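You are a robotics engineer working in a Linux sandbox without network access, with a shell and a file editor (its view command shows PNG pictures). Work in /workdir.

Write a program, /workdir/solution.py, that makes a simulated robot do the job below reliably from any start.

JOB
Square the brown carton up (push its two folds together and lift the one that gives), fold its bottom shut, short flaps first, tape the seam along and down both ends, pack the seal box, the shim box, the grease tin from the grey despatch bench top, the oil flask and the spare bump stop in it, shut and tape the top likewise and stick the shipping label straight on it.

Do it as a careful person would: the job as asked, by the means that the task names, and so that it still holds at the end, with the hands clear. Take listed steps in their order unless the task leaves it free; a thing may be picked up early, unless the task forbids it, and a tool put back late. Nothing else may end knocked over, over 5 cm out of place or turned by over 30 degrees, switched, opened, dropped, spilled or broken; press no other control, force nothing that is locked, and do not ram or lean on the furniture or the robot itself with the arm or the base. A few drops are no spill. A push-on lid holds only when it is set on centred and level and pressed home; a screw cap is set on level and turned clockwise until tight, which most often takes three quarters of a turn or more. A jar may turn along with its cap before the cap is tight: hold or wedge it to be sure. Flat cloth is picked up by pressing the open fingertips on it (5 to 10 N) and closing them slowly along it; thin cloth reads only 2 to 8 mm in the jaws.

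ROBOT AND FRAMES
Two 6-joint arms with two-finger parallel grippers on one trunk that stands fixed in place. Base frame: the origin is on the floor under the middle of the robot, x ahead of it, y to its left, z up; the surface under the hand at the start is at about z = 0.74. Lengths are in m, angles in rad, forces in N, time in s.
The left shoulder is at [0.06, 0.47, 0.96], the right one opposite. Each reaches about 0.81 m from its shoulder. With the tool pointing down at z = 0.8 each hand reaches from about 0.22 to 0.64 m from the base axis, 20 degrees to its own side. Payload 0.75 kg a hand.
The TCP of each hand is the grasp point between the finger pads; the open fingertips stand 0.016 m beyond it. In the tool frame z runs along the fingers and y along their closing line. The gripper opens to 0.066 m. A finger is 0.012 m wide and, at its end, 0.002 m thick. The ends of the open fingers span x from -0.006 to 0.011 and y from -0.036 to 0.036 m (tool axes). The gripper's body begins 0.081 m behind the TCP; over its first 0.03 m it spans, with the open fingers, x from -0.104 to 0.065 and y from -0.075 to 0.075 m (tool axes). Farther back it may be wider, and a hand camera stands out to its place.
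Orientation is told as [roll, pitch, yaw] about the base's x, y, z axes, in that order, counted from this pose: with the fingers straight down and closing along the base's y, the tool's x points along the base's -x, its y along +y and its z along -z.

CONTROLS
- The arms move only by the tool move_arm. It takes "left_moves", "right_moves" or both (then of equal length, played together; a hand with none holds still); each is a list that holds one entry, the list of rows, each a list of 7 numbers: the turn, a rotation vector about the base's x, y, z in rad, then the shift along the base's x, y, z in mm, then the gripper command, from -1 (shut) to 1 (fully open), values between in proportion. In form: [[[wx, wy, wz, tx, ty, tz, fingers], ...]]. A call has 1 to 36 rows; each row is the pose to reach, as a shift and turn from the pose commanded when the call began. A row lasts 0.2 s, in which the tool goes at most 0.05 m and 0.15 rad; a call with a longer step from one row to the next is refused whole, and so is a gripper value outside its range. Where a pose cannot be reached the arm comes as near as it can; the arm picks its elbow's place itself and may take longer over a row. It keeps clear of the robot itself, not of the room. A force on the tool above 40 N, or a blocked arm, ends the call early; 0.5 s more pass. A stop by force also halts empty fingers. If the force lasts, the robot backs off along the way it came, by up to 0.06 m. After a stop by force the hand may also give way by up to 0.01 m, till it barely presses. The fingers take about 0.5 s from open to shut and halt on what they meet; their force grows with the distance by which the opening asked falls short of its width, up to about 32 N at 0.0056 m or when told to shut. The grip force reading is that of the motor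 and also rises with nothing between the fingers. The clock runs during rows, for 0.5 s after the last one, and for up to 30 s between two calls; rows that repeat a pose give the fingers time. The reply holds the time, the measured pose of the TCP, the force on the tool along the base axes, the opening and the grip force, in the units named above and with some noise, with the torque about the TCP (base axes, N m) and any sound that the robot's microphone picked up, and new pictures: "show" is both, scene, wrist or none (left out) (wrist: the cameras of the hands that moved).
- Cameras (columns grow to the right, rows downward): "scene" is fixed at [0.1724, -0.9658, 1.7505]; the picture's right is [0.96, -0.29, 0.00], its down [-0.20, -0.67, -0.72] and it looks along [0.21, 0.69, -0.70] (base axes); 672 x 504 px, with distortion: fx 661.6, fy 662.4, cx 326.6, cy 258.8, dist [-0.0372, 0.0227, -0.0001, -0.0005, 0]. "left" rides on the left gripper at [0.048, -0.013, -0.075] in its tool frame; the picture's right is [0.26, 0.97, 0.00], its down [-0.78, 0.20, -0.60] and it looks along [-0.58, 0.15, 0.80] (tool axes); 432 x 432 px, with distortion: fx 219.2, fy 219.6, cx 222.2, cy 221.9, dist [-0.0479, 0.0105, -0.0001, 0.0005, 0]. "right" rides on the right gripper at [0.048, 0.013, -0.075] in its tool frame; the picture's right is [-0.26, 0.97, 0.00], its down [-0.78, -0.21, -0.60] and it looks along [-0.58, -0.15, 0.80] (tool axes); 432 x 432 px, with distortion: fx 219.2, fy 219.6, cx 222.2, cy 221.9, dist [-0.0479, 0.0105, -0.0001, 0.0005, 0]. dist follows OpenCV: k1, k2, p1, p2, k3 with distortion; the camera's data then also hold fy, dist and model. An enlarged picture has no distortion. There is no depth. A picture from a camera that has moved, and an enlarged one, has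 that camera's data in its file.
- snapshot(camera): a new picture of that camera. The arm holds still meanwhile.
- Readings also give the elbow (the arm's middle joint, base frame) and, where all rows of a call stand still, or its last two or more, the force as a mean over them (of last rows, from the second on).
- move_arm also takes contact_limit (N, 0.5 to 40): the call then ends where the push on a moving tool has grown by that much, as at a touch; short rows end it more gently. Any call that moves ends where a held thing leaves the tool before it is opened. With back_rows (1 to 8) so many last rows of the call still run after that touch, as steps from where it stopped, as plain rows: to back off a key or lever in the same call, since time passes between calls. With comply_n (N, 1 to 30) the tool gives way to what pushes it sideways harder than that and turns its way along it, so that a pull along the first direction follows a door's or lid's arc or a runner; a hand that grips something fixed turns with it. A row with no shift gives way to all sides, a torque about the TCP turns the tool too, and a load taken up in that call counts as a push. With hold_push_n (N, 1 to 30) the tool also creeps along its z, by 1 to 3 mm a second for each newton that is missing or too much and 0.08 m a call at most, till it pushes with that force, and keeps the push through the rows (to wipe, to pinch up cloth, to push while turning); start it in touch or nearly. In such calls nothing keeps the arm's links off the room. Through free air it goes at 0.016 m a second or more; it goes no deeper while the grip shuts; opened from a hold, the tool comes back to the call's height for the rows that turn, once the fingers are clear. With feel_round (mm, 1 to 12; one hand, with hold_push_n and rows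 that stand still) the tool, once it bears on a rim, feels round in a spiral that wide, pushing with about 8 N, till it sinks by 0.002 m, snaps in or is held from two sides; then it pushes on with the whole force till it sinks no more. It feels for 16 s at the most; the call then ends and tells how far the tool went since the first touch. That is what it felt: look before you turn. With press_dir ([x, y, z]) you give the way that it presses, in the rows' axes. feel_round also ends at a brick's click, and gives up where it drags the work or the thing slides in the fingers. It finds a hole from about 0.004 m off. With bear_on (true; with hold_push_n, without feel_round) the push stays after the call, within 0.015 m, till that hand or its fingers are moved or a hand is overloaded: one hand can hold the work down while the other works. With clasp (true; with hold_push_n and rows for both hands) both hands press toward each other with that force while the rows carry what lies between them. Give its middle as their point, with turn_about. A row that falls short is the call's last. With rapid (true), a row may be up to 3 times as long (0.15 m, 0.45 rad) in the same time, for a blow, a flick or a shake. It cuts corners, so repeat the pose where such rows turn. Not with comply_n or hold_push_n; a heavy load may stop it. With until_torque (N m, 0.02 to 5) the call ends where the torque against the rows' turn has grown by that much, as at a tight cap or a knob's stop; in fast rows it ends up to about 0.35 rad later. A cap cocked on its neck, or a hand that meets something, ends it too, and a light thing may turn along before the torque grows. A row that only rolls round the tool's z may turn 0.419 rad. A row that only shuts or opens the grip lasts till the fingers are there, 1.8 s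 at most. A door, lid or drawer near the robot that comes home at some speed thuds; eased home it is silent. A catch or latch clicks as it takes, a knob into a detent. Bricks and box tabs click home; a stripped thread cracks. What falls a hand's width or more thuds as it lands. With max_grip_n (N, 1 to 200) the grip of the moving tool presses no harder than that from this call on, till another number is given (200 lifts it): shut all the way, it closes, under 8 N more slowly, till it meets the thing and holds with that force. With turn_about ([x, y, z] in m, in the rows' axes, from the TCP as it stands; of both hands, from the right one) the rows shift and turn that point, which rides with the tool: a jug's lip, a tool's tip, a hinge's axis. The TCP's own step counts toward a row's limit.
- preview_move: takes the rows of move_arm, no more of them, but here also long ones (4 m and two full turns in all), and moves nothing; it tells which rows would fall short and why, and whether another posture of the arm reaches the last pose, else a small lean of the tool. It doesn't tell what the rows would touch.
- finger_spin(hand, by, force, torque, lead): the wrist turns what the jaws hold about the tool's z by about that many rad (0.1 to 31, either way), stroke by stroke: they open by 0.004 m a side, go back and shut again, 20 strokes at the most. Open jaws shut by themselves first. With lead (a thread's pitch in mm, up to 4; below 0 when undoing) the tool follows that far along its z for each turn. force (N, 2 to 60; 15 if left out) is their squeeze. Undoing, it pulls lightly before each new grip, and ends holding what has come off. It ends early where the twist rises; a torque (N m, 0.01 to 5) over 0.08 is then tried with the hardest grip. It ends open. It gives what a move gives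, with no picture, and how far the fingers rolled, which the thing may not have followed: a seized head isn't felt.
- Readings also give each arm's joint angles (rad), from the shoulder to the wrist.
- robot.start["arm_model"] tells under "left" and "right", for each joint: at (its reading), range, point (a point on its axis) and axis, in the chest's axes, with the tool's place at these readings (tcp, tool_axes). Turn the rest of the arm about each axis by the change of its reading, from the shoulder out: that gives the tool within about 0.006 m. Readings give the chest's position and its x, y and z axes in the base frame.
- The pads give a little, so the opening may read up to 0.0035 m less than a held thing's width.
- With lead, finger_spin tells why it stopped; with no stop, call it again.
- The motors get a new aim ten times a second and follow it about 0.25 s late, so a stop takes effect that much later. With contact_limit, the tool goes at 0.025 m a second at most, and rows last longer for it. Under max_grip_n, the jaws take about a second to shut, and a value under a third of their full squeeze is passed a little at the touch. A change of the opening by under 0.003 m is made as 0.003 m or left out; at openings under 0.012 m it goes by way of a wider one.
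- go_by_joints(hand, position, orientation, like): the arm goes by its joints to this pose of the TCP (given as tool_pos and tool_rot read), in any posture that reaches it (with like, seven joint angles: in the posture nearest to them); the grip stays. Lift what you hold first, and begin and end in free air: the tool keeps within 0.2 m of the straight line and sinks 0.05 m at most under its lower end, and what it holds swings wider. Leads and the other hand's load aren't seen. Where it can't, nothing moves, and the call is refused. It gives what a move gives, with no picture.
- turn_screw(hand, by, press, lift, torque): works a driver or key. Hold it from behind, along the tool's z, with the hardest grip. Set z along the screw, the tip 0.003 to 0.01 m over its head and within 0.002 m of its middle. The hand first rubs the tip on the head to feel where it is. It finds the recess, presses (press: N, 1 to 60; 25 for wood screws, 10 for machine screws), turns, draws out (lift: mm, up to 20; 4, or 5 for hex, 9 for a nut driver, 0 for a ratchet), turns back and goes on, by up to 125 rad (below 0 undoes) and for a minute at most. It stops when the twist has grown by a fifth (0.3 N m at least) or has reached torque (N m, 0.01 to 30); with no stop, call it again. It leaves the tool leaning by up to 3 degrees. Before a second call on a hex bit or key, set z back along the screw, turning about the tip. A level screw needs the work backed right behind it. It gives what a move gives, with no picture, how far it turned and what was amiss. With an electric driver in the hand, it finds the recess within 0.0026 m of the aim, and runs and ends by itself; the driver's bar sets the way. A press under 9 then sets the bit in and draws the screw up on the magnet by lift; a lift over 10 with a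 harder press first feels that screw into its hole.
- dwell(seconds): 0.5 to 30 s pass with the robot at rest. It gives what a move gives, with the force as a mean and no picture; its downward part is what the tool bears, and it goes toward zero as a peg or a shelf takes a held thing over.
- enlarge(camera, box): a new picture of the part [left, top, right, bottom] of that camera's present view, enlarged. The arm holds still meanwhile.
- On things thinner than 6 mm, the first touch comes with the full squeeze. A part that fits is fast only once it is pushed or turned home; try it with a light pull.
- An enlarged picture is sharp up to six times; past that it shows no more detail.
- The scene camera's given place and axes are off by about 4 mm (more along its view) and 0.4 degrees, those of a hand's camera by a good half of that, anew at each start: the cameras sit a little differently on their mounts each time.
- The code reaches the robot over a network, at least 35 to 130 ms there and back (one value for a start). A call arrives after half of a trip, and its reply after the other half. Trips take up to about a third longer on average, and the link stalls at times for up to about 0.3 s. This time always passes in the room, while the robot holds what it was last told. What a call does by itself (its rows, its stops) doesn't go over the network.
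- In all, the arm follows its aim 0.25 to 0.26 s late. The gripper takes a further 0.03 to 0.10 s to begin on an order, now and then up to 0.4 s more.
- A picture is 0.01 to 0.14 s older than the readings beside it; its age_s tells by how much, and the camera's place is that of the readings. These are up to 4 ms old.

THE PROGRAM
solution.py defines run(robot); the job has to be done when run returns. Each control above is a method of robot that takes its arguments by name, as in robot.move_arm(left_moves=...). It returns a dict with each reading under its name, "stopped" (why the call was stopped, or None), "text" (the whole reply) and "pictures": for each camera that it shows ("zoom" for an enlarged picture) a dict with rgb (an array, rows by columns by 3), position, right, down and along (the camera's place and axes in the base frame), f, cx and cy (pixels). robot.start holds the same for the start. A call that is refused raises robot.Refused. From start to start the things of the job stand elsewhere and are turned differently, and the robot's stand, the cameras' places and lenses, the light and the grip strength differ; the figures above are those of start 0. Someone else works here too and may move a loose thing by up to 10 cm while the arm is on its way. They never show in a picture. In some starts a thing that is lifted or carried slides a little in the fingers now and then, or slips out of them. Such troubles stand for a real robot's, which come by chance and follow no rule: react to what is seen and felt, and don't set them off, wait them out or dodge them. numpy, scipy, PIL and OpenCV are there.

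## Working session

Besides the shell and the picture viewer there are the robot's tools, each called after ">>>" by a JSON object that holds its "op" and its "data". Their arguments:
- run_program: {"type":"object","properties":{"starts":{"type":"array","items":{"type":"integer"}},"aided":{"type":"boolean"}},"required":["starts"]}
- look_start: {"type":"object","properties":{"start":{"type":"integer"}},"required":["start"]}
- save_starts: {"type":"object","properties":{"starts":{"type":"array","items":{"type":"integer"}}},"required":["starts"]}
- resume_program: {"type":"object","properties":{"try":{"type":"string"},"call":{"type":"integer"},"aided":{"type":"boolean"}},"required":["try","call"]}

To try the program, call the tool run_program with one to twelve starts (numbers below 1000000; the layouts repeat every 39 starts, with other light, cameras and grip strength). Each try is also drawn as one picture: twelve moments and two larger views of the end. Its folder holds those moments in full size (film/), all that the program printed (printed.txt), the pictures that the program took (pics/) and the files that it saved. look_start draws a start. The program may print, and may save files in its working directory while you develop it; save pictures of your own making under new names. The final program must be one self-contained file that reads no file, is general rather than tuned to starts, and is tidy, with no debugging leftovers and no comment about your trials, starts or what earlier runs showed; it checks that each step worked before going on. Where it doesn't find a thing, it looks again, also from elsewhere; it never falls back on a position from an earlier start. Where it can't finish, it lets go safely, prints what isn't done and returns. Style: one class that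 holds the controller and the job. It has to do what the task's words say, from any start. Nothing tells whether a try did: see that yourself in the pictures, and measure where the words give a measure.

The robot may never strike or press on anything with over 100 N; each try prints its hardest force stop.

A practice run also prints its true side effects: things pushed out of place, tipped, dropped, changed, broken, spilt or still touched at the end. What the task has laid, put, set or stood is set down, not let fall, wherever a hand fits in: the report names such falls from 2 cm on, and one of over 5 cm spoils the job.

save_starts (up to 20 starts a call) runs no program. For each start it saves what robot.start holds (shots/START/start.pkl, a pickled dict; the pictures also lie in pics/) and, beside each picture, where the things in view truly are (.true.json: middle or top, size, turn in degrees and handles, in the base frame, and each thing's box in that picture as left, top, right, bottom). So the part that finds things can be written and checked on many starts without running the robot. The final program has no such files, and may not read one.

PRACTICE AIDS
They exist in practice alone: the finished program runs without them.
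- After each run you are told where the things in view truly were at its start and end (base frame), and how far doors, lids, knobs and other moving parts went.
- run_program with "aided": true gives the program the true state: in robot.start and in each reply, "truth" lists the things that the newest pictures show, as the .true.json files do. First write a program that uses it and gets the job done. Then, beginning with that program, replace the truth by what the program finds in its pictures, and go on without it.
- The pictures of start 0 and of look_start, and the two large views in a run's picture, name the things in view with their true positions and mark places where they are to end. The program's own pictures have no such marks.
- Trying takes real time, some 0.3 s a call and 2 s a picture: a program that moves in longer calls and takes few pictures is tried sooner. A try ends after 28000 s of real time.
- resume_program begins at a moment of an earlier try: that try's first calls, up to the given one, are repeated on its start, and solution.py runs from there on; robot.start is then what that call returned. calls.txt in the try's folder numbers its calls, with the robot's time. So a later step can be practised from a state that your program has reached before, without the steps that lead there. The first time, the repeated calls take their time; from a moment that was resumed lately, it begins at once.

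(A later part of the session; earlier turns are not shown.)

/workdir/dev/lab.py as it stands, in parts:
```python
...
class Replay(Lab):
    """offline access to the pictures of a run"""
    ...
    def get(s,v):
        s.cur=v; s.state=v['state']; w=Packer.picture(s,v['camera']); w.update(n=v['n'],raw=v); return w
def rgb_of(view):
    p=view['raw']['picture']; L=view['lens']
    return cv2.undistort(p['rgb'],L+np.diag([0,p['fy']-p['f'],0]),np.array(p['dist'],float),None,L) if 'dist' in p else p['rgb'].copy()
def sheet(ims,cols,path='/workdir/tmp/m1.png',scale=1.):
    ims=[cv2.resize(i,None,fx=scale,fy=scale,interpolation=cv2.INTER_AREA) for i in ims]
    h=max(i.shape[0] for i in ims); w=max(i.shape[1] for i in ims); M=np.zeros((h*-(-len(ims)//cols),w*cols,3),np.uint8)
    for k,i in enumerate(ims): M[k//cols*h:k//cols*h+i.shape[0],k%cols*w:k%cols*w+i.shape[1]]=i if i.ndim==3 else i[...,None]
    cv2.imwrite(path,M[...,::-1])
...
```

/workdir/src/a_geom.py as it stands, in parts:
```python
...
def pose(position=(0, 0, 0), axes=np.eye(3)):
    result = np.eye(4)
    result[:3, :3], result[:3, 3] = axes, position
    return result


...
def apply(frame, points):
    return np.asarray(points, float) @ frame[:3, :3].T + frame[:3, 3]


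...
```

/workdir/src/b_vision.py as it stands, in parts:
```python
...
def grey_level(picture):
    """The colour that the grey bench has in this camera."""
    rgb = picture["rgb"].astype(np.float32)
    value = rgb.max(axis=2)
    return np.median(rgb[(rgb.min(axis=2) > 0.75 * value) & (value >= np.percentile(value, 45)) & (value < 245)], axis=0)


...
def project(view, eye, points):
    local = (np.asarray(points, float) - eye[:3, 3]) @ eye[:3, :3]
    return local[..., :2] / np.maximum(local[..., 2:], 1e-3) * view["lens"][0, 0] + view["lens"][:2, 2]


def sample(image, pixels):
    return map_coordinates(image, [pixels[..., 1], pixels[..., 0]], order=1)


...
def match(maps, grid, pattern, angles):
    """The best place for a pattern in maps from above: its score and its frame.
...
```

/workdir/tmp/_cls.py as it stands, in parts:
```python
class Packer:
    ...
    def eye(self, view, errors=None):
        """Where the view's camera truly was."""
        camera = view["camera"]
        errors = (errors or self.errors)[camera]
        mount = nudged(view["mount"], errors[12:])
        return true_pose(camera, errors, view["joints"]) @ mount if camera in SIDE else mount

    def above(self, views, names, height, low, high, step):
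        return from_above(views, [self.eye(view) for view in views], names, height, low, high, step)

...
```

>>> {"op": "run_program", "data": {"starts": [5,7,10,20,24,16,35,12], "aided": true}}

```text
start 5: the program ran to its end; ended at 10 s after 7 calls; force stops 0; side effects: none; picture: runs/049_start5/film.png
truly, at the start (base frame, m): brown carton middle [0.41, -0.235, 0.742], turned -113.0 degrees; seal box middle [0.328, 0.001, 0.756], turned 78.0 degrees; brown carton inside top [0.369, -0.217, 0.828], turned -113.0 degrees; shim box middle [0.236, 0.108, 0.751], turned 11.0 degrees; grease tin middle [0.244, -0.007, 0.753], turned 52.0 degrees; oil flask middle [0.333, 0.189, 0.755], turned -142.0 degrees; spare bump stop middle [0.417, 0.038, 0.76], turned 132.0 degrees; shipping label middle [0.537, 0.042, 0.815], turned -81.0 degrees; brown carton back top flap middle [0.429, -0.428, 0.752], turned to 0.0 degrees (shut 90.0, open 0.0); brown carton right top flap middle [0.412, -0.459, 0.745], turned to -0.0 degrees (shut 90.0, open 0.0); brown carton back wall middle [0.343, -0.391, 0.752], turned to 178.0 degrees (shut 90.0, open 0.0); brown carton right wall middle [0.329, -0.423, 0.745], turned to 2.0 degrees (shut 90.0, open 0.0); brown carton front top flap middle [0.496, -0.272, 0.742], turned to 0.0 degrees (shut 90.0, open 0.0); label feeder middle [0.562, 0.046, 0.777], turned -81.0 degrees; brown carton back bottom flap middle [0.257, -0.354, 0.752], turned to 0.0 degrees (shut 90.0, open 0.0); brown carton left top flap middle [0.507, -0.238, 0.749], turned to 0.0 degrees (shut 90.0, open 0.0)
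truly, at the end (base frame, m): brown carton middle [0.41, -0.235, 0.742], turned -113.0 degrees; seal box middle [0.328, 0.001, 0.756], turned 78.0 degrees; brown carton inside top [0.369, -0.217, 0.828], turned -113.0 degrees; shim box middle [0.236, 0.108, 0.751], turned 11.0 degrees; grease tin middle [0.244, -0.007, 0.753], turned 52.0 degrees; oil flask middle [0.333, 0.189, 0.755], turned -142.0 degrees; spare bump stop middle [0.417, 0.038, 0.76], turned 132.0 degrees; shipping label middle [0.537, 0.042, 0.815], turned -81.0 degrees; brown carton right wall middle [0.329, -0.423, 0.745], turned to 2.0 degrees (shut 90.0, open 0.0); brown carton back wall middle [0.343, -0.391, 0.752], turned to 178.0 degrees (shut 90.0, open 0.0); brown carton back bottom flap middle [0.257, -0.354, 0.752], turned to 0.0 degrees (shut 90.0, open 0.0); brown carton right top flap middle [0.412, -0.459, 0.745], turned to -0.0 degrees (shut 90.0, open 0.0); brown carton back top flap middle [0.429, -0.428, 0.752], turned to 0.0 degrees (shut 90.0, open 0.0); red tape gun middle [0.506, -0.625, 0.769], turned -5.0 degrees; brown carton front bottom flap middle [0.324, -0.198, 0.742], turned to 0.0 degrees (shut 90.0, open 0.0); brown carton front top flap middle [0.496, -0.272, 0.742], turned to 0.0 degrees (shut 90.0, open 0.0)
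truly, parts that move: brown carton back top flap turns from 90 (shut) to 0 (open) degrees: 0 at the start, 0 to 0 on the way, 0 at the end; brown carton right top flap turns from 90 (shut) to 0 (open) degrees: -0 at the start, -0 to -0 on the way, -0 at the end; brown carton back wall turns from 90 (shut) to 0 (open) degrees: 178 at the start, 178 to 178 on the way, 178 at the end; brown carton right wall turns from 90 (shut) to 0 (open) degrees: 2 at the start, 2 to 2 on the way, 2 at the end; brown carton front top flap turns from 90 (shut) to 0 (open) degrees: 0 at the start, 0 to 0 on the way, 0 at the end; brown carton back bottom flap turns from 90 (shut) to 0 (open) degrees: 0 at the start, 0 to 0 on the way, 0 at the end; brown carton left top flap turns from 90 (shut) to 0 (open) degrees: 0 at the start, 0 to 0 on the way, 0 at the end; brown carton left bottom flap turns from 90 (shut) to 0 (open) degrees: 0 at the start, 0 to 0 on the way, 0 at the end

start 7: the program ran to its end; ended at 101 s after 62 calls; force stops 0; side effects: none; picture: runs/049_start7/film.png
truly, at the start (base frame, m): brown carton middle [0.444, -0.126, 0.742], turned -92.0 degrees; seal box middle [0.276, 0.214, 0.756], turned -94.0 degrees; brown carton inside top [0.399, -0.125, 0.828], turned -92.0 degrees; shim box middle [0.239, 0.03, 0.751], turned -119.0 degrees; grease tin middle [0.24, -0.174, 0.753], turned 69.0 degrees; oil flask middle [0.383, 0.125, 0.755], turned 79.0 degrees; spare bump stop middle [0.251, -0.049, 0.76], turned -81.0 degrees; shipping label middle [0.516, 0.103, 0.815], turned -103.0 degrees; brown carton back wall middle [0.439, -0.296, 0.752], turned to 178.0 degrees (shut 90.0, open 0.0); brown carton back bottom flap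 middle [0.346, -0.293, 0.752], turned to 0.0 degrees (shut 90.0, open 0.0); brown carton back top flap middle [0.533, -0.298, 0.752], turned to 0.0 degrees (shut 90.0, open 0.0); brown carton front bottom flap middle [0.35, -0.123, 0.742], turned to 0.0 degrees (shut 90.0, open 0.0); brown carton left wall middle [0.445, -0.091, 0.749], turned to 2.0 degrees (shut 90.0, open 0.0); label feeder middle [0.541, 0.098, 0.777], turned -103.0 degrees; brown carton left bottom flap middle [0.355, -0.088, 0.749], turned to 0.0 degrees (shut 90.0, open 0.0); brown carton front top flap middle [0.538, -0.129, 0.742], turned to 0.0 degrees (shut 90.0, open 0.0)
truly, at the end (base frame, m): brown carton middle [0.444, -0.126, 0.742], turned -92.0 degrees; seal box middle [0.276, 0.214, 0.756], turned -94.0 degrees; brown carton inside top [0.399, -0.125, 0.828], turned -92.0 degrees; shim box middle [0.239, 0.03, 0.751], turned -119.0 degrees; grease tin middle [0.24, -0.174, 0.753], turned 69.0 degrees; oil flask middle [0.383, 0.125, 0.755], turned 79.0 degrees; spare bump stop middle [0.251, -0.049, 0.76], turned -81.0 degrees; shipping label middle [0.516, 0.103, 0.815], turned -103.0 degrees; label feeder middle [0.541, 0.098, 0.777], turned -103.0 degrees; brown carton left top flap middle [0.535, -0.093, 0.749], turned to 0.0 degrees (shut 90.0, open 0.0); brown carton left wall middle [0.445, -0.091, 0.749], turned to 2.0 degrees (shut 90.0, open 0.0); brown carton front top flap middle [0.538, -0.129, 0.742], turned to 0.0 degrees (shut 90.0, open 0.0); brown carton left bottom flap middle [0.355, -0.088, 0.749], turned to 0.0 degrees (shut 90.0, open 0.0); red tape gun middle [0.412, -0.631, 0.769], turned -3.0 degrees; brown carton back bottom flap middle [0.346, -0.293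, 0.752], turned to 0.0 degrees (shut 90.0, open 0.0); brown carton front bottom flap middle [0.35, -0.123, 0.742], turned to 0.0 degrees (shut 90.0, open 0.0)
truly, parts that move: brown carton back wall turns from 90 (shut) to 0 (open) degrees: 178 at the start, 178 to 178 on the way, 178 at the end; brown carton back bottom flap turns from 90 (shut) to 0 (open) degrees: 0 at the start, 0 to 0 on the way, 0 at the end; brown carton back top flap turns from 90 (shut) to 0 (open) degrees: 0 at the start, 0 to 0 on the way, 0 at the end; brown carton front bottom flap turns from 90 (shut) to 0 (open) degrees: 0 at the start, 0 to 0 on the way, 0 at the end; brown carton left wall turns from 90 (shut) to 0 (open) degrees: 2 at the start, 2 to 2 on the way, 2 at the end; brown carton left bottom flap turns from 90 (shut) to 0 (open) degrees: 0 at the start, 0 to 0 on the way, 0 at the end; brown carton front top flap turns from 90 (shut) to 0 (open) degrees: 0 at the start, 0 to 0 on the way, 0 at the end; brown carton left top flap turns from 90 (shut) to 0 (open) degrees: 0 at the start, 0 to 0 on the way, 0 at the end

start 10: the program ran to its end; ended at 111 s after 64 calls; force stops 0; side effects: none; picture: runs/049_start10/film.png
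truly, at the start (base frame, m): brown carton middle [0.333, -0.234, 0.742], turned -80.0 degrees; seal box middle [0.242, 0.132, 0.756], turned -160.0 degrees; brown carton inside top [0.289, -0.241, 0.828], turned -80.0 degrees; shim box middle [0.345, -0.036, 0.751], turned -68.0 degrees; grease tin middle [0.538, -0.109, 0.753], turned 70.0 degrees; oil flask middle [0.335, 0.212, 0.755], turned 178.0 degrees; spare bump stop middle [0.382, 0.117, 0.76], turned 4.0 degrees; shipping label middle [0.474, 0.017, 0.815], turned -75.0 degrees; label feeder middle [0.499, 0.024, 0.777], turned -75.0 degrees; brown carton left wall middle [0.327, -0.199, 0.749], turned to 2.0 degrees (shut 90.0, open 0.0); brown carton back wall middle [0.362, -0.401, 0.752], turned to 178.0 degrees (shut 90.0, open 0.0); brown carton front bottom flap middle [0.24, -0.25, 0.742], turned to 0.0 degrees (shut 90.0, open 0.0); brown carton front top flap middle [0.425, -0.218, 0.742], turned to 0.0 degrees (shut 90.0, open 0.0); brown carton left bottom flap middle [0.238, -0.214, 0.749], turned to 0.0 degrees (shut 90.0, open 0.0); brown carton left top flap middle [0.415, -0.184, 0.749], turned to 0.0 degrees (shut 90.0, open 0.0); brown carton back bottom flap middle [0.269, -0.417, 0.752], turned to 0.0 degrees (shut 90.0, open 0.0)
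truly, at the end (base frame, m): brown carton middle [0.333, -0.234, 0.742], turned -80.0 degrees; seal box middle [0.242, 0.132, 0.756], turned -160.0 degrees; brown carton inside top [0.289, -0.241, 0.828], turned -80.0 degrees; shim box middle [0.345, -0.036, 0.751], turned -68.0 degrees; grease tin middle [0.538, -0.109, 0.753], turned 70.0 degrees; oil flask middle [0.335, 0.212, 0.755], turned 178.0 degrees; spare bump stop middle [0.382, 0.117, 0.76], turned 4.0 degrees; shipping label middle [0.474, 0.017, 0.815], turned -75.0 degrees; label feeder middle [0.499, 0.024, 0.777], turned -75.0 degrees; brown carton back bottom flap middle [0.269, -0.417, 0.752], turned to 0.0 degrees (shut 90.0, open 0.0); brown carton right bottom flap middle [0.279, -0.451, 0.745], turned to -0.0 degrees (shut 90.0, open 0.0); brown carton back wall middle [0.362, -0.401, 0.752], turned to 178.0 degrees (shut 90.0, open 0.0); brown carton left top flap middle [0.415, -0.184, 0.749], turned to 0.0 degrees (shut 90.0, open 0.0); brown carton right wall middle [0.368, -0.436, 0.745], turned to 2.0 degrees (shut 90.0, open 0.0); red tape gun middle [0.368, -0.6, 0.769], turned 21.0 degrees; brown carton front top flap middle [0.425, -0.218, 0.742], turned to 0.0 degrees (shut 90.0, open 0.0)
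truly, parts that move: brown carton left wall turns from 90 (shut) to 0 (open) degrees: 2 at the start, 2 to 2 on the way, 2 at the end; brown carton back wall turns from 90 (shut) to 0 (open) degrees: 178 at the start, 178 to 178 on the way, 178 at the end; brown carton front bottom flap turns from 90 (shut) to 0 (open) degrees: 0 at the start, 0 to 0 on the way, 0 at the end; brown carton front top flap turns from 90 (shut) to 0 (open) degrees: 0 at the start, 0 to 0 on the way, 0 at the end; brown carton left bottom flap turns from 90 (shut) to 0 (open) degrees: 0 at the start, 0 to 0 on the way, 0 at the end; brown carton left top flap turns from 90 (shut) to 0 (open) degrees: 0 at the start, 0 to 0 on the way, 0 at the end; brown carton back bottom flap turns from 90 (shut) to 0 (open) degrees: 0 at the start, 0 to 0 on the way, 0 at the end; brown carton back top flap turns from 90 (shut) to 0 (open) degrees: 0 at the start, 0 to 0 on the way, 0 at the end

start 20: the program ran to its end; ended at 112 s after 65 calls; force stops 0; side effects: none; picture: runs/049_start20/film.png
truly, at the start (base frame, m): brown carton middle [0.377, -0.222, 0.742], turned -64.0 degrees; seal box middle [0.338, 0.088, 0.756], turned 18.0 degrees; brown carton inside top [0.337, -0.241, 0.828], turned -64.0 degrees; shim box middle [0.452, 0.0, 0.751], turned -49.0 degrees; grease tin middle [0.331, -0.032, 0.753], turned 94.0 degrees; oil flask middle [0.483, 0.173, 0.755], turned -77.0 degrees; spare bump stop middle [0.553, -0.145, 0.76], turned 10.0 degrees; shipping label middle [0.603, 0.06, 0.815], turned -99.0 degrees; brown carton back wall middle [0.45, -0.376, 0.752], turned to 178.0 degrees (shut 90.0, open 0.0); brown carton back bottom flap middle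 [0.365, -0.416, 0.752], turned to 0.0 degrees (shut 90.0, open 0.0); brown carton front bottom flap middle [0.292, -0.263, 0.742], turned to 0.0 degrees (shut 90.0, open 0.0); brown carton left wall middle [0.362, -0.191, 0.749], turned to 2.0 degrees (shut 90.0, open 0.0); brown carton left bottom flap middle [0.28, -0.229, 0.749], turned to 0.0 degrees (shut 90.0, open 0.0); brown carton right wall middle [0.465, -0.407, 0.745], turned to 2.0 degrees (shut 90.0, open 0.0); brown carton right bottom flap middle [0.384, -0.446, 0.745], turned to -0.0 degrees (shut 90.0, open 0.0); brown carton back top flap middle [0.535, -0.335, 0.752], turned to 0.0 degrees (shut 90.0, open 0.0)
truly, at the end (base frame, m): seal box middle [0.338, 0.088, 0.756], turned 18.0 degrees; brown carton inside top [0.337, -0.241, 0.828], turned -64.0 degrees; shim box middle [0.452, 0.0, 0.751], turned -49.0 degrees; grease tin middle [0.331, -0.032, 0.753], turned 94.0 degrees; oil flask middle [0.483, 0.173, 0.755], turned -77.0 degrees; spare bump stop middle [0.553, -0.145, 0.76], turned 10.0 degrees; shipping label middle [0.603, 0.06, 0.815], turned -99.0 degrees; label feeder middle [0.628, 0.057, 0.777], turned -99.0 degrees; brown carton back bottom flap middle [0.365, -0.416, 0.752], turned to 0.0 degrees (shut 90.0, open 0.0); brown carton right bottom flap middle [0.384, -0.446, 0.745], turned to -0.0 degrees (shut 90.0, open 0.0); brown carton back wall middle [0.45, -0.376, 0.752], turned to 178.0 degrees (shut 90.0, open 0.0); brown carton left top flap middle [0.443, -0.152, 0.749], turned to 0.0 degrees (shut 90.0, open 0.0); brown carton right wall middle [0.465, -0.407, 0.745], turned to 2.0 degrees (shut 90.0, open 0.0); brown carton front bottom flap middle [0.292,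 -0.263, 0.742], turned to 0.0 degrees (shut 90.0, open 0.0); brown carton left bottom flap middle [0.28, -0.229, 0.749], turned to 0.0 degrees (shut 90.0, open 0.0); brown carton front top flap middle [0.461, -0.182, 0.742], turned to 0.0 degrees (shut 90.0, open 0.0)
truly, parts that move: brown carton back wall turns from 90 (shut) to 0 (open) degrees: 178 at the start, 178 to 178 on the way, 178 at the end; brown carton back bottom flap turns from 90 (shut) to 0 (open) degrees: 0 at the start, 0 to 0 on the way, 0 at the end; brown carton front bottom flap turns from 90 (shut) to 0 (open) degrees: 0 at the start, 0 to 0 on the way, 0 at the end; brown carton left wall turns from 90 (shut) to 0 (open) degrees: 2 at the start, 2 to 2 on the way, 2 at the end; brown carton left bottom flap turns from 90 (shut) to 0 (open) degrees: 0 at the start, 0 to 0 on the way, 0 at the end; brown carton right wall turns from 90 (shut) to 0 (open) degrees: 2 at the start, 2 to 2 on the way, 2 at the end; brown carton right bottom flap turns from 90 (shut) to 0 (open) degrees: -0 at the start, -0 to -0 on the way, -0 at the end; brown carton back top flap turns from 90 (shut) to 0 (open) degrees: 0 at the start, 0 to 0 on the way, 0 at the end

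start 24: the program ran to its end; ended at 10 s after 7 calls; force stops 0; side effects: none; picture: runs/049_start24/film.png
truly, at the start (base frame, m): brown carton middle [0.435, -0.145, 0.742], turned -73.0 degrees; seal box middle [0.429, 0.048, 0.756], turned -77.0 degrees; brown carton inside top [0.392, -0.157, 0.828], turned -73.0 degrees; shim box middle [0.392, 0.155, 0.751], turned -109.0 degrees; grease tin middle [0.345, 0.3, 0.753], turned 77.0 degrees; oil flask middle [0.533, 0.21, 0.755], turned -154.0 degrees; spare bump stop middle [0.649, 0.26, 0.76], turned 3.0 degrees; shipping label middle [0.69, 0.153, 0.815], turned -92.0 degrees; brown carton front bottom flap middle [0.345, -0.171, 0.742], turned to 0.0 degrees (shut 90.0, open 0.0); brown carton back wall middle [0.483, -0.307, 0.752], turned to 178.0 degrees (shut 90.0, open 0.0); brown carton left wall middle [0.425, -0.111, 0.749], turned to 2.0 degrees (shut 90.0, open 0.0); brown carton left bottom flap middle [0.338, -0.137, 0.749], turned to 0.0 degrees (shut 90.0, open 0.0); brown carton back bottom flap middle [0.393, -0.334, 0.752], turned to 0.0 degrees (shut 90.0, open 0.0); brown carton front top flap middle [0.525, -0.118, 0.742], turned to 0.0 degrees (shut 90.0, open 0.0); brown carton left top flap middle [0.511, -0.085, 0.749], turned to 0.0 degrees (shut 90.0, open 0.0); brown carton back top flap middle [0.573, -0.281, 0.752], turned to 0.0 degrees (shut 90.0, open 0.0)
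truly, at the end (base frame, m): brown carton middle [0.435, -0.145, 0.742], turned -73.0 degrees; seal box middle [0.429, 0.048, 0.756], turned -77.0 degrees; brown carton inside top [0.392, -0.157, 0.828], turned -73.0 degrees; shim box middle [0.392, 0.155, 0.751], turned -109.0 degrees; grease tin middle [0.345, 0.3, 0.753], turned 77.0 degrees; oil flask middle [0.533, 0.21, 0.755], turned -154.0 degrees; spare bump stop middle [0.649, 0.26, 0.76], turned 3.0 degrees; shipping label middle [0.69, 0.153, 0.815], turned -92.0 degrees; brown carton back bottom flap middle [0.393, -0.334, 0.752], turned to 0.0 degrees (shut 90.0, open 0.0); brown carton back wall middle [0.483, -0.307, 0.752], turned to 178.0 degrees (shut 90.0, open 0.0)
truly, parts that move: brown carton front bottom flap turns from 90 (shut) to 0 (open) degrees: 0 at the start, 0 to 0 on the way, 0 at the end; brown carton back wall turns from 90 (shut) to 0 (open) degrees: 178 at the start, 178 to 178 on the way, 178 at the end; brown carton left wall turns from 90 (shut) to 0 (open) degrees: 2 at the start, 2 to 2 on the way, 2 at the end; brown carton left bottom flap turns from 90 (shut) to 0 (open) degrees: 0 at the start, 0 to 0 on the way, 0 at the end; brown carton back bottom flap turns from 90 (shut) to 0 (open) degrees: 0 at the start, 0 to 0 on the way, 0 at the end; brown carton front top flap turns from 90 (shut) to 0 (open) degrees: 0 at the start, 0 to 0 on the way, 0 at the end; brown carton left top flap turns from 90 (shut) to 0 (open) degrees: 0 at the start, 0 to 0 on the way, 0 at the end; brown carton back top flap turns from 90 (shut) to 0 (open) degrees: 0 at the start, 0 to 0 on the way, 0 at the end

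start 16: the program ran to its end; ended at 105 s after 63 calls; force stops 0; side effects: none; picture: runs/049_start16/film.png
truly, at the start (base frame, m): brown carton middle [0.288, -0.232, 0.742], turned -72.0 degrees; seal box middle [0.352, 0.091, 0.756], turned -3.0 degrees; brown carton inside top [0.246, -0.246, 0.828], turned -72.0 degrees; shim box middle [0.313, -0.037, 0.751], turned -149.0 degrees; grease tin middle [0.611, -0.049, 0.753], turned -105.0 degrees; oil flask middle [0.247, 0.07, 0.755], turned -86.0 degrees; spare bump stop middle [0.441, 0.016, 0.76], turned -19.0 degrees; shipping label middle [0.556, 0.074, 0.815], turned -74.0 degrees; brown carton back wall middle [0.341, -0.393, 0.752], turned to 178.0 degrees (shut 90.0, open 0.0); brown carton back top flap middle [0.43, -0.364, 0.752], turned to 0.0 degrees (shut 90.0, open 0.0); label feeder middle [0.581, 0.081, 0.777], turned -74.0 degrees; brown carton left top flap middle [0.363, -0.17, 0.749], turned to 0.0 degrees (shut 90.0, open 0.0); brown carton back bottom flap middle [0.252, -0.422, 0.752], turned to 0.0 degrees (shut 90.0, open 0.0); brown carton left wall middle [0.277, -0.198, 0.749], turned to 2.0 degrees (shut 90.0, open 0.0); brown carton front top flap middle [0.377, -0.202, 0.742], turned to 0.0 degrees (shut 90.0, open 0.0); red tape gun middle [0.422, -0.688, 0.769], turned 23.0 degrees
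truly, at the end (base frame, m): brown carton middle [0.288, -0.232, 0.742], turned -72.0 degrees; seal box middle [0.352, 0.091, 0.756], turned -3.0 degrees; brown carton inside top [0.246, -0.246, 0.828], turned -72.0 degrees; shim box middle [0.313, -0.037, 0.751], turned -149.0 degrees; grease tin middle [0.611, -0.049, 0.753], turned -105.0 degrees; oil flask middle [0.247, 0.07, 0.755], turned -86.0 degrees; spare bump stop middle [0.441, 0.016, 0.76], turned -19.0 degrees; shipping label middle [0.556, 0.074, 0.815], turned -74.0 degrees; label feeder middle [0.581, 0.081, 0.777], turned -74.0 degrees; brown carton back bottom flap middle [0.252, -0.422, 0.752], turned to 0.0 degrees (shut 90.0, open 0.0); brown carton back wall middle [0.341, -0.393, 0.752], turned to 178.0 degrees (shut 90.0, open 0.0); brown carton back top flap middle [0.43, -0.364, 0.752], turned to 0.0 degrees (shut 90.0, open 0.0); brown carton front bottom flap middle [0.199, -0.261, 0.742], turned to 0.0 degrees (shut 90.0, open 0.0); red tape gun middle [0.422, -0.688, 0.769], turned 23.0 degrees; brown carton left top flap middle [0.363, -0.17, 0.749], turned to 0.0 degrees (shut 90.0, open 0.0); brown carton left bottom flap middle [0.192, -0.226, 0.749], turned to 0.0 degrees (shut 90.0, open 0.0)
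truly, parts that move: brown carton back wall turns from 90 (shut) to 0 (open) degrees: 178 at the start, 178 to 178 on the way, 178 at the end; brown carton back top flap turns from 90 (shut) to 0 (open) degrees: 0 at the start, 0 to 0 on the way, 0 at the end; brown carton left top flap turns from 90 (shut) to 0 (open) degrees: 0 at the start, 0 to 0 on the way, 0 at the end; brown carton back bottom flap turns from 90 (shut) to 0 (open) degrees: 0 at the start, 0 to 0 on the way, 0 at the end; brown carton left wall turns from 90 (shut) to 0 (open) degrees: 2 at the start, 2 to 2 on the way, 2 at the end; brown carton front top flap turns from 90 (shut) to 0 (open) degrees: 0 at the start, 0 to 0 on the way, 0 at the end; brown carton left bottom flap turns from 90 (shut) to 0 (open) degrees: 0 at the start, 0 to 0 on the way, 0 at the end; brown carton front bottom flap turns from 90 (shut) to 0 (open) degrees: 0 at the start, 0 to 0 on the way, 0 at the end

start 35: the program ran to its end; ended at 106 s after 62 calls; force stops 0; side effects: none; picture: runs/049_start35/film.png
truly, at the start (base frame, m): brown carton middle [0.488, -0.204, 0.742], turned -105.0 degrees; seal box middle [0.324, 0.211, 0.756], turned 153.0 degrees; brown carton inside top [0.445, -0.192, 0.828], turned -105.0 degrees; shim box middle [0.293, 0.021, 0.751], turned -6.0 degrees; grease tin middle [0.393, 0.012, 0.753], turned -51.0 degrees; oil flask middle [0.429, 0.137, 0.755], turned 72.0 degrees; spare bump stop middle [0.492, 0.036, 0.76], turned -121.0 degrees; shipping label middle [0.613, 0.124, 0.815], turned -102.0 degrees; brown carton back bottom flap middle [0.353, -0.343, 0.752], turned to 0.0 degrees (shut 90.0, open 0.0); brown carton front bottom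 flap middle [0.398, -0.179, 0.742], turned to 0.0 degrees (shut 90.0, open 0.0); brown carton back wall middle [0.443, -0.367, 0.752], turned to 178.0 degrees (shut 90.0, open 0.0); brown carton left bottom flap middle [0.411, -0.146, 0.749], turned to 0.0 degrees (shut 90.0, open 0.0); brown carton left wall middle [0.497, -0.17, 0.749], turned to 2.0 degrees (shut 90.0, open 0.0); brown carton back top flap middle [0.534, -0.392, 0.752], turned to 0.0 degrees (shut 90.0, open 0.0); brown carton front top flap middle [0.579, -0.228, 0.742], turned to 0.0 degrees (shut 90.0, open 0.0); brown carton left top flap middle [0.584, -0.193, 0.749], turned to 0.0 degrees (shut 90.0, open 0.0)
truly, at the end (base frame, m): seal box middle [0.324, 0.211, 0.756], turned 153.0 degrees; brown carton inside top [0.445, -0.192, 0.828], turned -105.0 degrees; oil flask middle [0.429, 0.137, 0.755], turned 72.0 degrees; spare bump stop middle [0.492, 0.036, 0.76], turned -121.0 degrees; shipping label middle [0.613, 0.124, 0.815], turned -102.0 degrees; label feeder middle [0.639, 0.118, 0.777], turned -102.0 degrees; brown carton back bottom flap middle [0.353, -0.343, 0.752], turned to 0.0 degrees (shut 90.0, open 0.0); brown carton back wall middle [0.443, -0.367, 0.752], turned to 178.0 degrees (shut 90.0, open 0.0); red tape gun middle [0.464, -0.643, 0.769], turned 20.0 degrees; brown carton left wall middle [0.497, -0.17, 0.749], turned to 2.0 degrees (shut 90.0, open 0.0); brown carton back top flap middle [0.534, -0.392, 0.752], turned to 0.0 degrees (shut 90.0, open 0.0); brown carton left bottom flap middle [0.411, -0.146, 0.749], turned to 0.0 degrees (shut 90.0, open 0.0); brown carton left top flap middle [0.584, -0.193, 0.749], turned to 0.0 degrees (shut 90.0, open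 0.0)
truly, parts that move: brown carton back bottom flap turns from 90 (shut) to 0 (open) degrees: 0 at the start, 0 to 0 on the way, 0 at the end; brown carton front bottom flap turns from 90 (shut) to 0 (open) degrees: 0 at the start, 0 to 0 on the way, 0 at the end; brown carton back wall turns from 90 (shut) to 0 (open) degrees: 178 at the start, 178 to 178 on the way, 178 at the end; brown carton left bottom flap turns from 90 (shut) to 0 (open) degrees: 0 at the start, 0 to 0 on the way, 0 at the end; brown carton left wall turns from 90 (shut) to 0 (open) degrees: 2 at the start, 2 to 2 on the way, 2 at the end; brown carton back top flap turns from 90 (shut) to 0 (open) degrees: 0 at the start, 0 to 0 on the way, 0 at the end; brown carton front top flap turns from 90 (shut) to 0 (open) degrees: 0 at the start, 0 to 0 on the way, 0 at the end; brown carton left top flap turns from 90 (shut) to 0 (open) degrees: 0 at the start, 0 to 0 on the way, 0 at the end

start 12: the program ran to its end; ended at 108 s after 62 calls; force stops 0; side effects: none; picture: runs/049_start12/film.png
truly, at the start (base frame, m): brown carton middle [0.393, -0.043, 0.742], turned -109.0 degrees; seal box middle [0.37, 0.384, 0.756], turned 96.0 degrees; brown carton inside top [0.351, -0.029, 0.828], turned -109.0 degrees; shim box middle [0.231, 0.133, 0.751], turned 71.0 degrees; grease tin middle [0.39, 0.162, 0.753], turned 116.0 degrees; oil flask middle [0.443, 0.287, 0.755], turned -93.0 degrees; spare bump stop middle [0.238, 0.268, 0.76], turned -1.0 degrees; shipping label middle [0.554, 0.245, 0.815], turned -72.0 degrees; brown carton left wall middle [0.405, -0.01, 0.749], turned to 2.0 degrees (shut 90.0, open 0.0); brown carton front bottom flap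 middle [0.305, -0.013, 0.742], turned to 0.0 degrees (shut 90.0, open 0.0); brown carton left bottom flap middle [0.32, 0.019, 0.749], turned to 0.0 degrees (shut 90.0, open 0.0); brown carton back wall middle [0.338, -0.204, 0.752], turned to 178.0 degrees (shut 90.0, open 0.0); brown carton back bottom flap middle [0.249, -0.173, 0.752], turned to 0.0 degrees (shut 90.0, open 0.0); brown carton left top flap middle [0.49, -0.039, 0.749], turned to 0.0 degrees (shut 90.0, open 0.0); brown carton front top flap middle [0.482, -0.074, 0.742], turned to 0.0 degrees (shut 90.0, open 0.0); label feeder middle [0.579, 0.253, 0.777], turned -72.0 degrees
truly, at the end (base frame, m): seal box middle [0.37, 0.384, 0.756], turned 96.0 degrees; brown carton inside top [0.351, -0.029, 0.828], turned -109.0 degrees; shim box middle [0.231, 0.133, 0.751], turned 71.0 degrees; grease tin middle [0.39, 0.162, 0.753], turned 116.0 degrees; oil flask middle [0.443, 0.287, 0.755], turned -93.0 degrees; spare bump stop middle [0.238, 0.268, 0.76], turned -1.0 degrees; shipping label middle [0.554, 0.245, 0.815], turned -72.0 degrees; label feeder middle [0.579, 0.253, 0.777], turned -72.0 degrees; red tape gun middle [0.451, -0.486, 0.769], turned -1.0 degrees; leaflet middle [0.654, -0.054, 0.873], turned -92.0 degrees; brown carton left top flap middle [0.49, -0.039, 0.749], turned to 0.0 degrees (shut 90.0, open 0.0); brown carton left wall middle [0.405, -0.01, 0.749], turned to 2.0 degrees (shut 90.0, open 0.0); brown carton right wall middle [0.327, -0.237, 0.745], turned to 2.0 degrees (shut 90.0, open 0.0); brown carton left bottom flap middle [0.32, 0.019, 0.749], turned to 0.0 degrees (shut 90.0, open 0.0); brown carton right bottom flap middle [0.242, -0.208, 0.745], turned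 to -0.0 degrees (shut 90.0, open 0.0); brown carton back wall middle [0.338, -0.204, 0.752], turned to 178.0 degrees (shut 90.0, open 0.0)
truly, parts that move: brown carton left wall turns from 90 (shut) to 0 (open) degrees: 2 at the start, 2 to 2 on the way, 2 at the end; brown carton front bottom flap turns from 90 (shut) to 0 (open) degrees: 0 at the start, 0 to 0 on the way, 0 at the end; brown carton left bottom flap turns from 90 (shut) to 0 (open) degrees: 0 at the start, 0 to 0 on the way, 0 at the end; brown carton back wall turns from 90 (shut) to 0 (open) degrees: 178 at the start, 178 to 178 on the way, 178 at the end; brown carton back bottom flap turns from 90 (shut) to 0 (open) degrees: 0 at the start, 0 to 0 on the way, 0 at the end; brown carton left top flap turns from 90 (shut) to 0 (open) degrees: 0 at the start, 0 to 0 on the way, 0 at the end; brown carton front top flap turns from 90 (shut) to 0 (open) degrees: 0 at the start, 0 to 0 on the way, 0 at the end; brown carton back top flap turns from 90 (shut) to 0 (open) degrees: 0 at the start, 0 to 0 on the way, 0 at the end
```

```bash
cd /workdir; for r in runs/049*; do echo $r; cut -c1-200 $r/log.txt; done; cat > tmp/t1.py <<'E'
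import sys; sys.path.insert(0,'/workdir/dev')
from lab import *
ims=[]
for run in('049_start5','049_start24'):
    s=Replay(run); V=[s.get(v) for v in s.saved]; print(s.grey)
    maps,grid,t=s.above(V,['card'],TABLE+.007,(.05,-.75),(.8,.25),.005); print(match(maps,grid,BLANK,np.arange(-170,-9,4)*DEG))
    for v in V[:3]: ims+=[cv2.resize(rgb_of(v),(330,330))]
    ims+=[cv2.resize((maps['card']*255).astype(np.uint8)[::-1,::-1],(440,330))]
sheet(ims,4)
E
python3 tmp/t1.py
```

```text
runs/049_start10
[39 78] share 0.7654229774658293 (array([-0.004, -0.001, -0.002]), -80.0, np.float64(-80.3406358722033))
runs/049_start12
[37 74] share 0.8177044261065266 (array([ 0.009, -0.004, -0.002]), -109.0, np.float64(-109.32742593719449))
runs/049_start16
[38 69] share 0.6431226765799256 (array([ 0.007,  0.005, -0.002]), -72.0, np.float64(-71.56934293299331))
runs/049_start20
[40 76] share 0.8135722455203965 (array([ 0.001, -0.005, -0.002]), -64.0, np.float64(-64.36064114026088))
runs/049_start24
[7 9] TROUBLE the flat carton was not found
runs/049_start35
[37 74] share 0.8533478893740902 (array([-0.   ,  0.002, -0.002]), -105.0, np.float64(-105.5024585872562))
runs/049_start5
[7 9] TROUBLE the flat carton was not found
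runs/049_start7
[37 67] share 0.8492462311557789 (array([ 0.   ,  0.003, -0.002]), -92.0, np.float64(-91.77555261539217))
{'left': array([141., 144., 155.], dtype=float32), 'right': array([151., 147., 159.], dtype=float32), 'scene': array([142., 149., 161.], dtype=float32)}
(np.float32(0.30052277), array([[-0.407,  0.914,  0.   ,  0.375],
       [-0.914, -0.407,  0.   , -0.3  ],
       [ 0.   ,  0.   ,  1.   ,  0.747],
       [ 0.   ,  0.   ,  0.   ,  1.   ]]))
{'left': array([139., 144., 158.], dtype=float32), 'right': array([149., 144., 161.], dtype=float32), 'scene': array([121., 126., 139.], dtype=float32)}
(np.float32(0.3748849), array([[ 0.342,  0.94 ,  0.   ,  0.48 ],
       [-0.94 ,  0.342,  0.   , -0.205],
       [ 0.   ,  0.   ,  1.   ,  0.747],
       [ 0.   ,  0.   ,  0.   ,  1.   ]]))
```

View /workdir/tmp/m1.png

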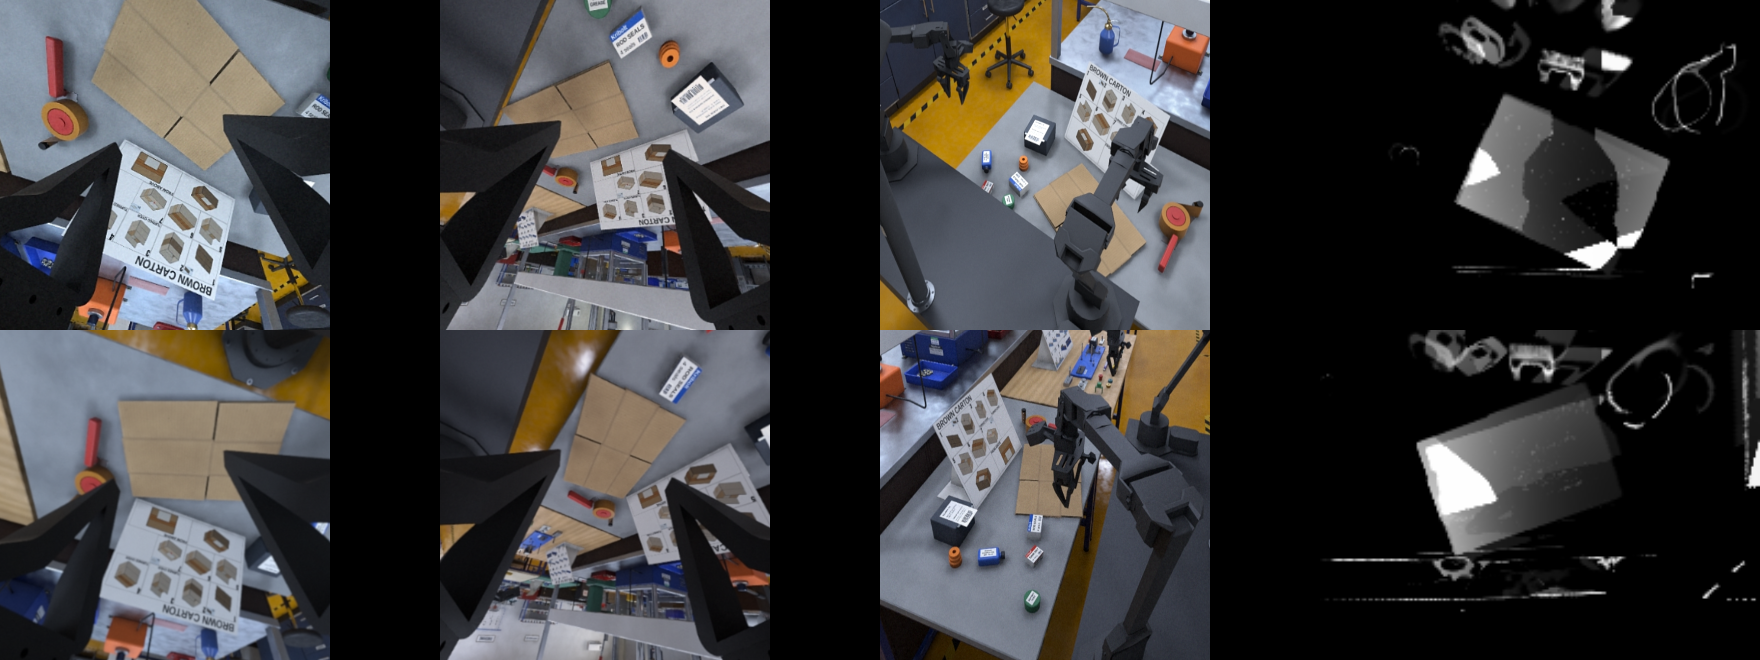

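```bash
cd /workdir; cat > tmp/t1.py <<'E'
import sys; sys.path.insert(0,'/workdir/dev')
from lab import *
for run in('049_start5','049_start24','049_start7','049_start16','049_start20'):
    s=Replay(run); print(run,{k:v for k,v in s.grey.items()})
    c=s.truth['carton']; C=pose(c['centre'],rot(Z*c['yaw']*DEG))
    for v in s.saved[:3]+s.saved[3:22:3]:
        w=s.get(v); im=rgb_of(w).astype(float); eye=s.eye(w)
        P=apply(C,np.random.default_rng(0).uniform([-.08,-.1,0],[.25,.1,0],(300,3))); u=project(w,eye,P); ok=sample(w['known'],u)>.99
        col=np.median(im[u[ok,1].astype(int),u[ok,0].astype(int)],axis=0) if ok.sum()>20 else np.ones(3)
        g=grey_level(v['picture']); hs=lambda c:cv2.cvtColor(np.float32([[c]]),cv2.COLOR_RGB2HSV)[0,0].round(2)
        print('  ',v['n'],v['camera'],'grey',g,(g/g[1]).round(3),'card',col,'own',hs(col/g),'start',hs(col/s.grey[v['camera']]),'raw',hs(col/150))
E
python3 tmp/t1.py
```

```text
049_start5 {'left': array([141., 144., 155.], dtype=float32), 'right': array([151., 147., 159.], dtype=float32), 'scene': array([142., 149., 161.], dtype=float32)}
   2 right grey [146. 151. 162.] [0.967 1.    1.073] card [161. 147. 122.] own [37.82  0.32  1.1 ] start [46.71  0.28  1.07] raw [38.46  0.24  1.07]
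   5 left grey [137. 140. 148.] [0.979 1.    1.057] card [157.  132.5 105. ] own [32.57  0.38  1.15] start [33.4   0.39  1.11] raw [31.73  0.33  1.05]
   7 scene grey [145. 152. 164.] [0.954 1.    1.079] card [177. 155. 125.] own [33.7   0.38  1.22] start [33.68  0.38  1.25] raw [34.62  0.29  1.18]
049_start24 {'left': array([139., 144., 158.], dtype=float32), 'right': array([149., 144., 161.], dtype=float32), 'scene': array([121., 126., 139.], dtype=float32)}
   2 right grey [132. 141. 158.] [0.936 1.    1.121] card [148. 132. 110.] own [33.88  0.38  1.12] start [45.17  0.31  0.99] raw [34.74  0.26  0.99]
   5 left grey [120. 124. 135.] [0.968 1.    1.089] card [141. 119.  96.] own [32.15  0.39  1.17] start [32.27  0.4   1.01] raw [30.67  0.32  0.94]
   7 scene grey [123. 129. 141.] [0.953 1.    1.093] card [149. 129. 105.] own [32.82  0.39  1.21] start [33.83  0.39  1.23] raw [32.73  0.3   0.99]
049_start7 {'left': array([153., 160., 173.], dtype=float32), 'right': array([196., 197., 203.], dtype=float32), 'scene': array([152., 159., 171.], dtype=float32)}
   2 right grey [168. 174. 185.] [0.966 1.    1.063] card [201. 173. 139.] own [32.75  0.37  1.2 ] start [34.06  0.33  1.03] raw [32.9   0.31  1.34]
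   5 left grey [147. 152. 164.] [0.967 1.    1.079] card [175. 151. 124.] own [32.78  0.36  1.19] start [31.89  0.37  1.14] raw [31.76  0.29  1.17]
   7 scene grey [159. 165. 179.] [0.964 1.    1.085] card [193. 167. 137.] own [33.01  0.37  1.21] start [31.9   0.37  1.27] raw [32.14  0.29  1.29]
   9 right grey [149. 154. 163.] [0.968 1.    1.058] card [184. 158. 127.] own [32.5   0.37  1.23] start [33.8   0.33  0.94] raw [32.63  0.31  1.23]
   15 right grey [160. 166. 176.] [0.964 1.    1.06 ] card [197. 169. 136.] own [32.1   0.37  1.23] start [33.64  0.33  1.01] raw [32.46  0.31  1.31]
   21 right grey [174. 180. 190.] [0.967 1.    1.056] card [201. 173. 139.] own [32.51  0.37  1.16] start [34.06  0.33  1.03] raw [32.9   0.31  1.34]
   28 left grey [144. 149. 160.] [0.966 1.    1.074] card [173.  149.  122.5] own [32.27  0.36  1.2 ] start [31.68  0.37  1.13] raw [31.49  0.29  1.15]
   34 left grey [142. 146. 157.] [0.973 1.    1.075] card [167.  144.  117.5] own [33.38  0.36  1.18] start [32.13  0.38  1.09] raw [32.12  0.3   1.11]
   41 right grey [173. 176. 184.] [0.983 1.    1.045] card [191. 164. 132.] own [33.27  0.35  1.1 ] start [33.72  0.33  0.97] raw [32.54  0.31  1.27]
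   48 left grey [151. 156. 169.] [0.968 1.    1.083] card [191.5 165.  137. ] own [32.39  0.36  1.27] start [31.24  0.37  1.25] raw [30.83  0.28  1.28]
049_start16 {'left': array([144., 149., 158.], dtype=float32), 'right': array([132., 137., 144.], dtype=float32), 'scene': array([135., 140., 149.], dtype=float32)}
   2 right grey [142. 147. 155.] [0.966 1.    1.054] card [166. 143. 112.] own [33.63  0.38  1.17] start [33.27  0.38  1.26] raw [34.44  0.33  1.11]
   5 left grey [132. 137. 145.] [0.964 1.    1.058] card [136. 115.  90.] own [32.04  0.4   1.03] start [32.37  0.4   0.94] raw [32.61  0.34  0.91]
   7 scene grey [136. 141. 150.] [0.965 1.    1.064] card [154. 131. 103.] own [32.63  0.39  1.13] start [32.63  0.39  1.14] raw [32.94  0.33  1.03]
   9 right grey [121. 125. 128.] [0.968 1.    1.024] card [152. 131. 103.] own [32.33  0.36  1.26] start [33.14  0.38  1.15] raw [34.29  0.32  1.01]
   15 right grey [127. 133. 140.] [0.955 1.    1.053] card [144.  123.5  97. ] own [32.07  0.39  1.13] start [32.76  0.38  1.09] raw [33.83  0.33  0.96]
   22 right grey [139. 143. 150.] [0.972 1.    1.049] card [145.5 125.   98. ] own [33.67  0.38  1.05] start [32.99  0.38  1.1 ] raw [34.11  0.33  0.97]
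   29 left grey [110. 111. 117.] [0.991 1.    1.054] card [161. 138. 110.] own [34.74  0.36  1.46] start [32.71  0.38  1.12] raw [32.94  0.32  1.07]
   35 left grey [119. 122. 129.] [0.975 1.    1.057] card [146. 124.  98.] own [32.97  0.38  1.23] start [32.31  0.39  1.01] raw [32.5   0.33  0.97]
   42 right grey [134. 139. 146.] [0.964 1.    1.05 ] card [1. 1. 1.] own [33.73  0.08  0.01] start [33.72  0.08  0.01] raw [0.   0.   0.01]
   49 left grey [127. 132. 139.] [0.962 1.    1.053] card [1. 1. 1.] own [33.67  0.09  0.01] start [37.27  0.09  0.01] raw [0.   0.   0.01]
049_start20 {'left': array([151., 157., 165.], dtype=float32), 'right': array([126., 134., 141.], dtype=float32), 'scene': array([144., 147., 153.], dtype=float32)}
   2 right grey [127. 135. 141.] [0.941 1.    1.044] card [149. 131. 102.] own [32.94  0.38  1.17] start [33.22  0.39  1.18] raw [37.02  0.32  0.99]
   5 left grey [144. 149. 156.] [0.966 1.    1.047] card [170. 146. 115.] own [32.84  0.38  1.18] start [32.59  0.38  1.13] raw [33.82  0.32  1.13]
   7 scene grey [149. 152. 157.] [0.98  1.    1.033] card [169. 144. 111.] own [33.76  0.38  1.13] start [34.02  0.38  1.17] raw [34.14  0.34  1.13]
   9 right grey [113. 119. 123.] [0.95  1.    1.034] card [143. 126.  98.] own [33.55  0.37  1.27] start [33.45  0.39  1.13] raw [37.33  0.31  0.95]
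   17 right grey [115. 122. 127.] [0.943 1.    1.041] card [140. 123.  96.] own [32.8   0.38  1.22] start [33.06  0.39  1.11] raw [36.82  0.31  0.93]
   24 right grey [142. 149. 154.] [0.953 1.    1.034] card [147.5 130.  101. ] own [33.95  0.37  1.04] start [33.52  0.39  1.17] raw [37.42  0.32  0.98]
   31 left grey [141. 145. 151.] [0.972 1.    1.041] card [171. 147. 115.] own [33.54  0.37  1.21] start [32.98  0.38  1.13] raw [34.29  0.33  1.14]
   37 left grey [150. 155. 162.] [0.968 1.    1.045] card [180. 155. 122.] own [33.15  0.37  1.2 ] start [32.85  0.38  1.19] raw [34.14  0.32  1.2 ]
   44 right grey [120. 126. 131.] [0.952 1.    1.04 ] card [138.  121.5  95. ] own [33.77  0.37  1.15] start [33.16  0.38  1.1 ] raw [36.98  0.31  0.92]
   51 left grey [158. 164. 172.] [0.963 1.    1.049] card [1. 1. 1.] own [33.02  0.08  0.01] start [32.97  0.08  0.01] raw [0.   0.   0.01]
```

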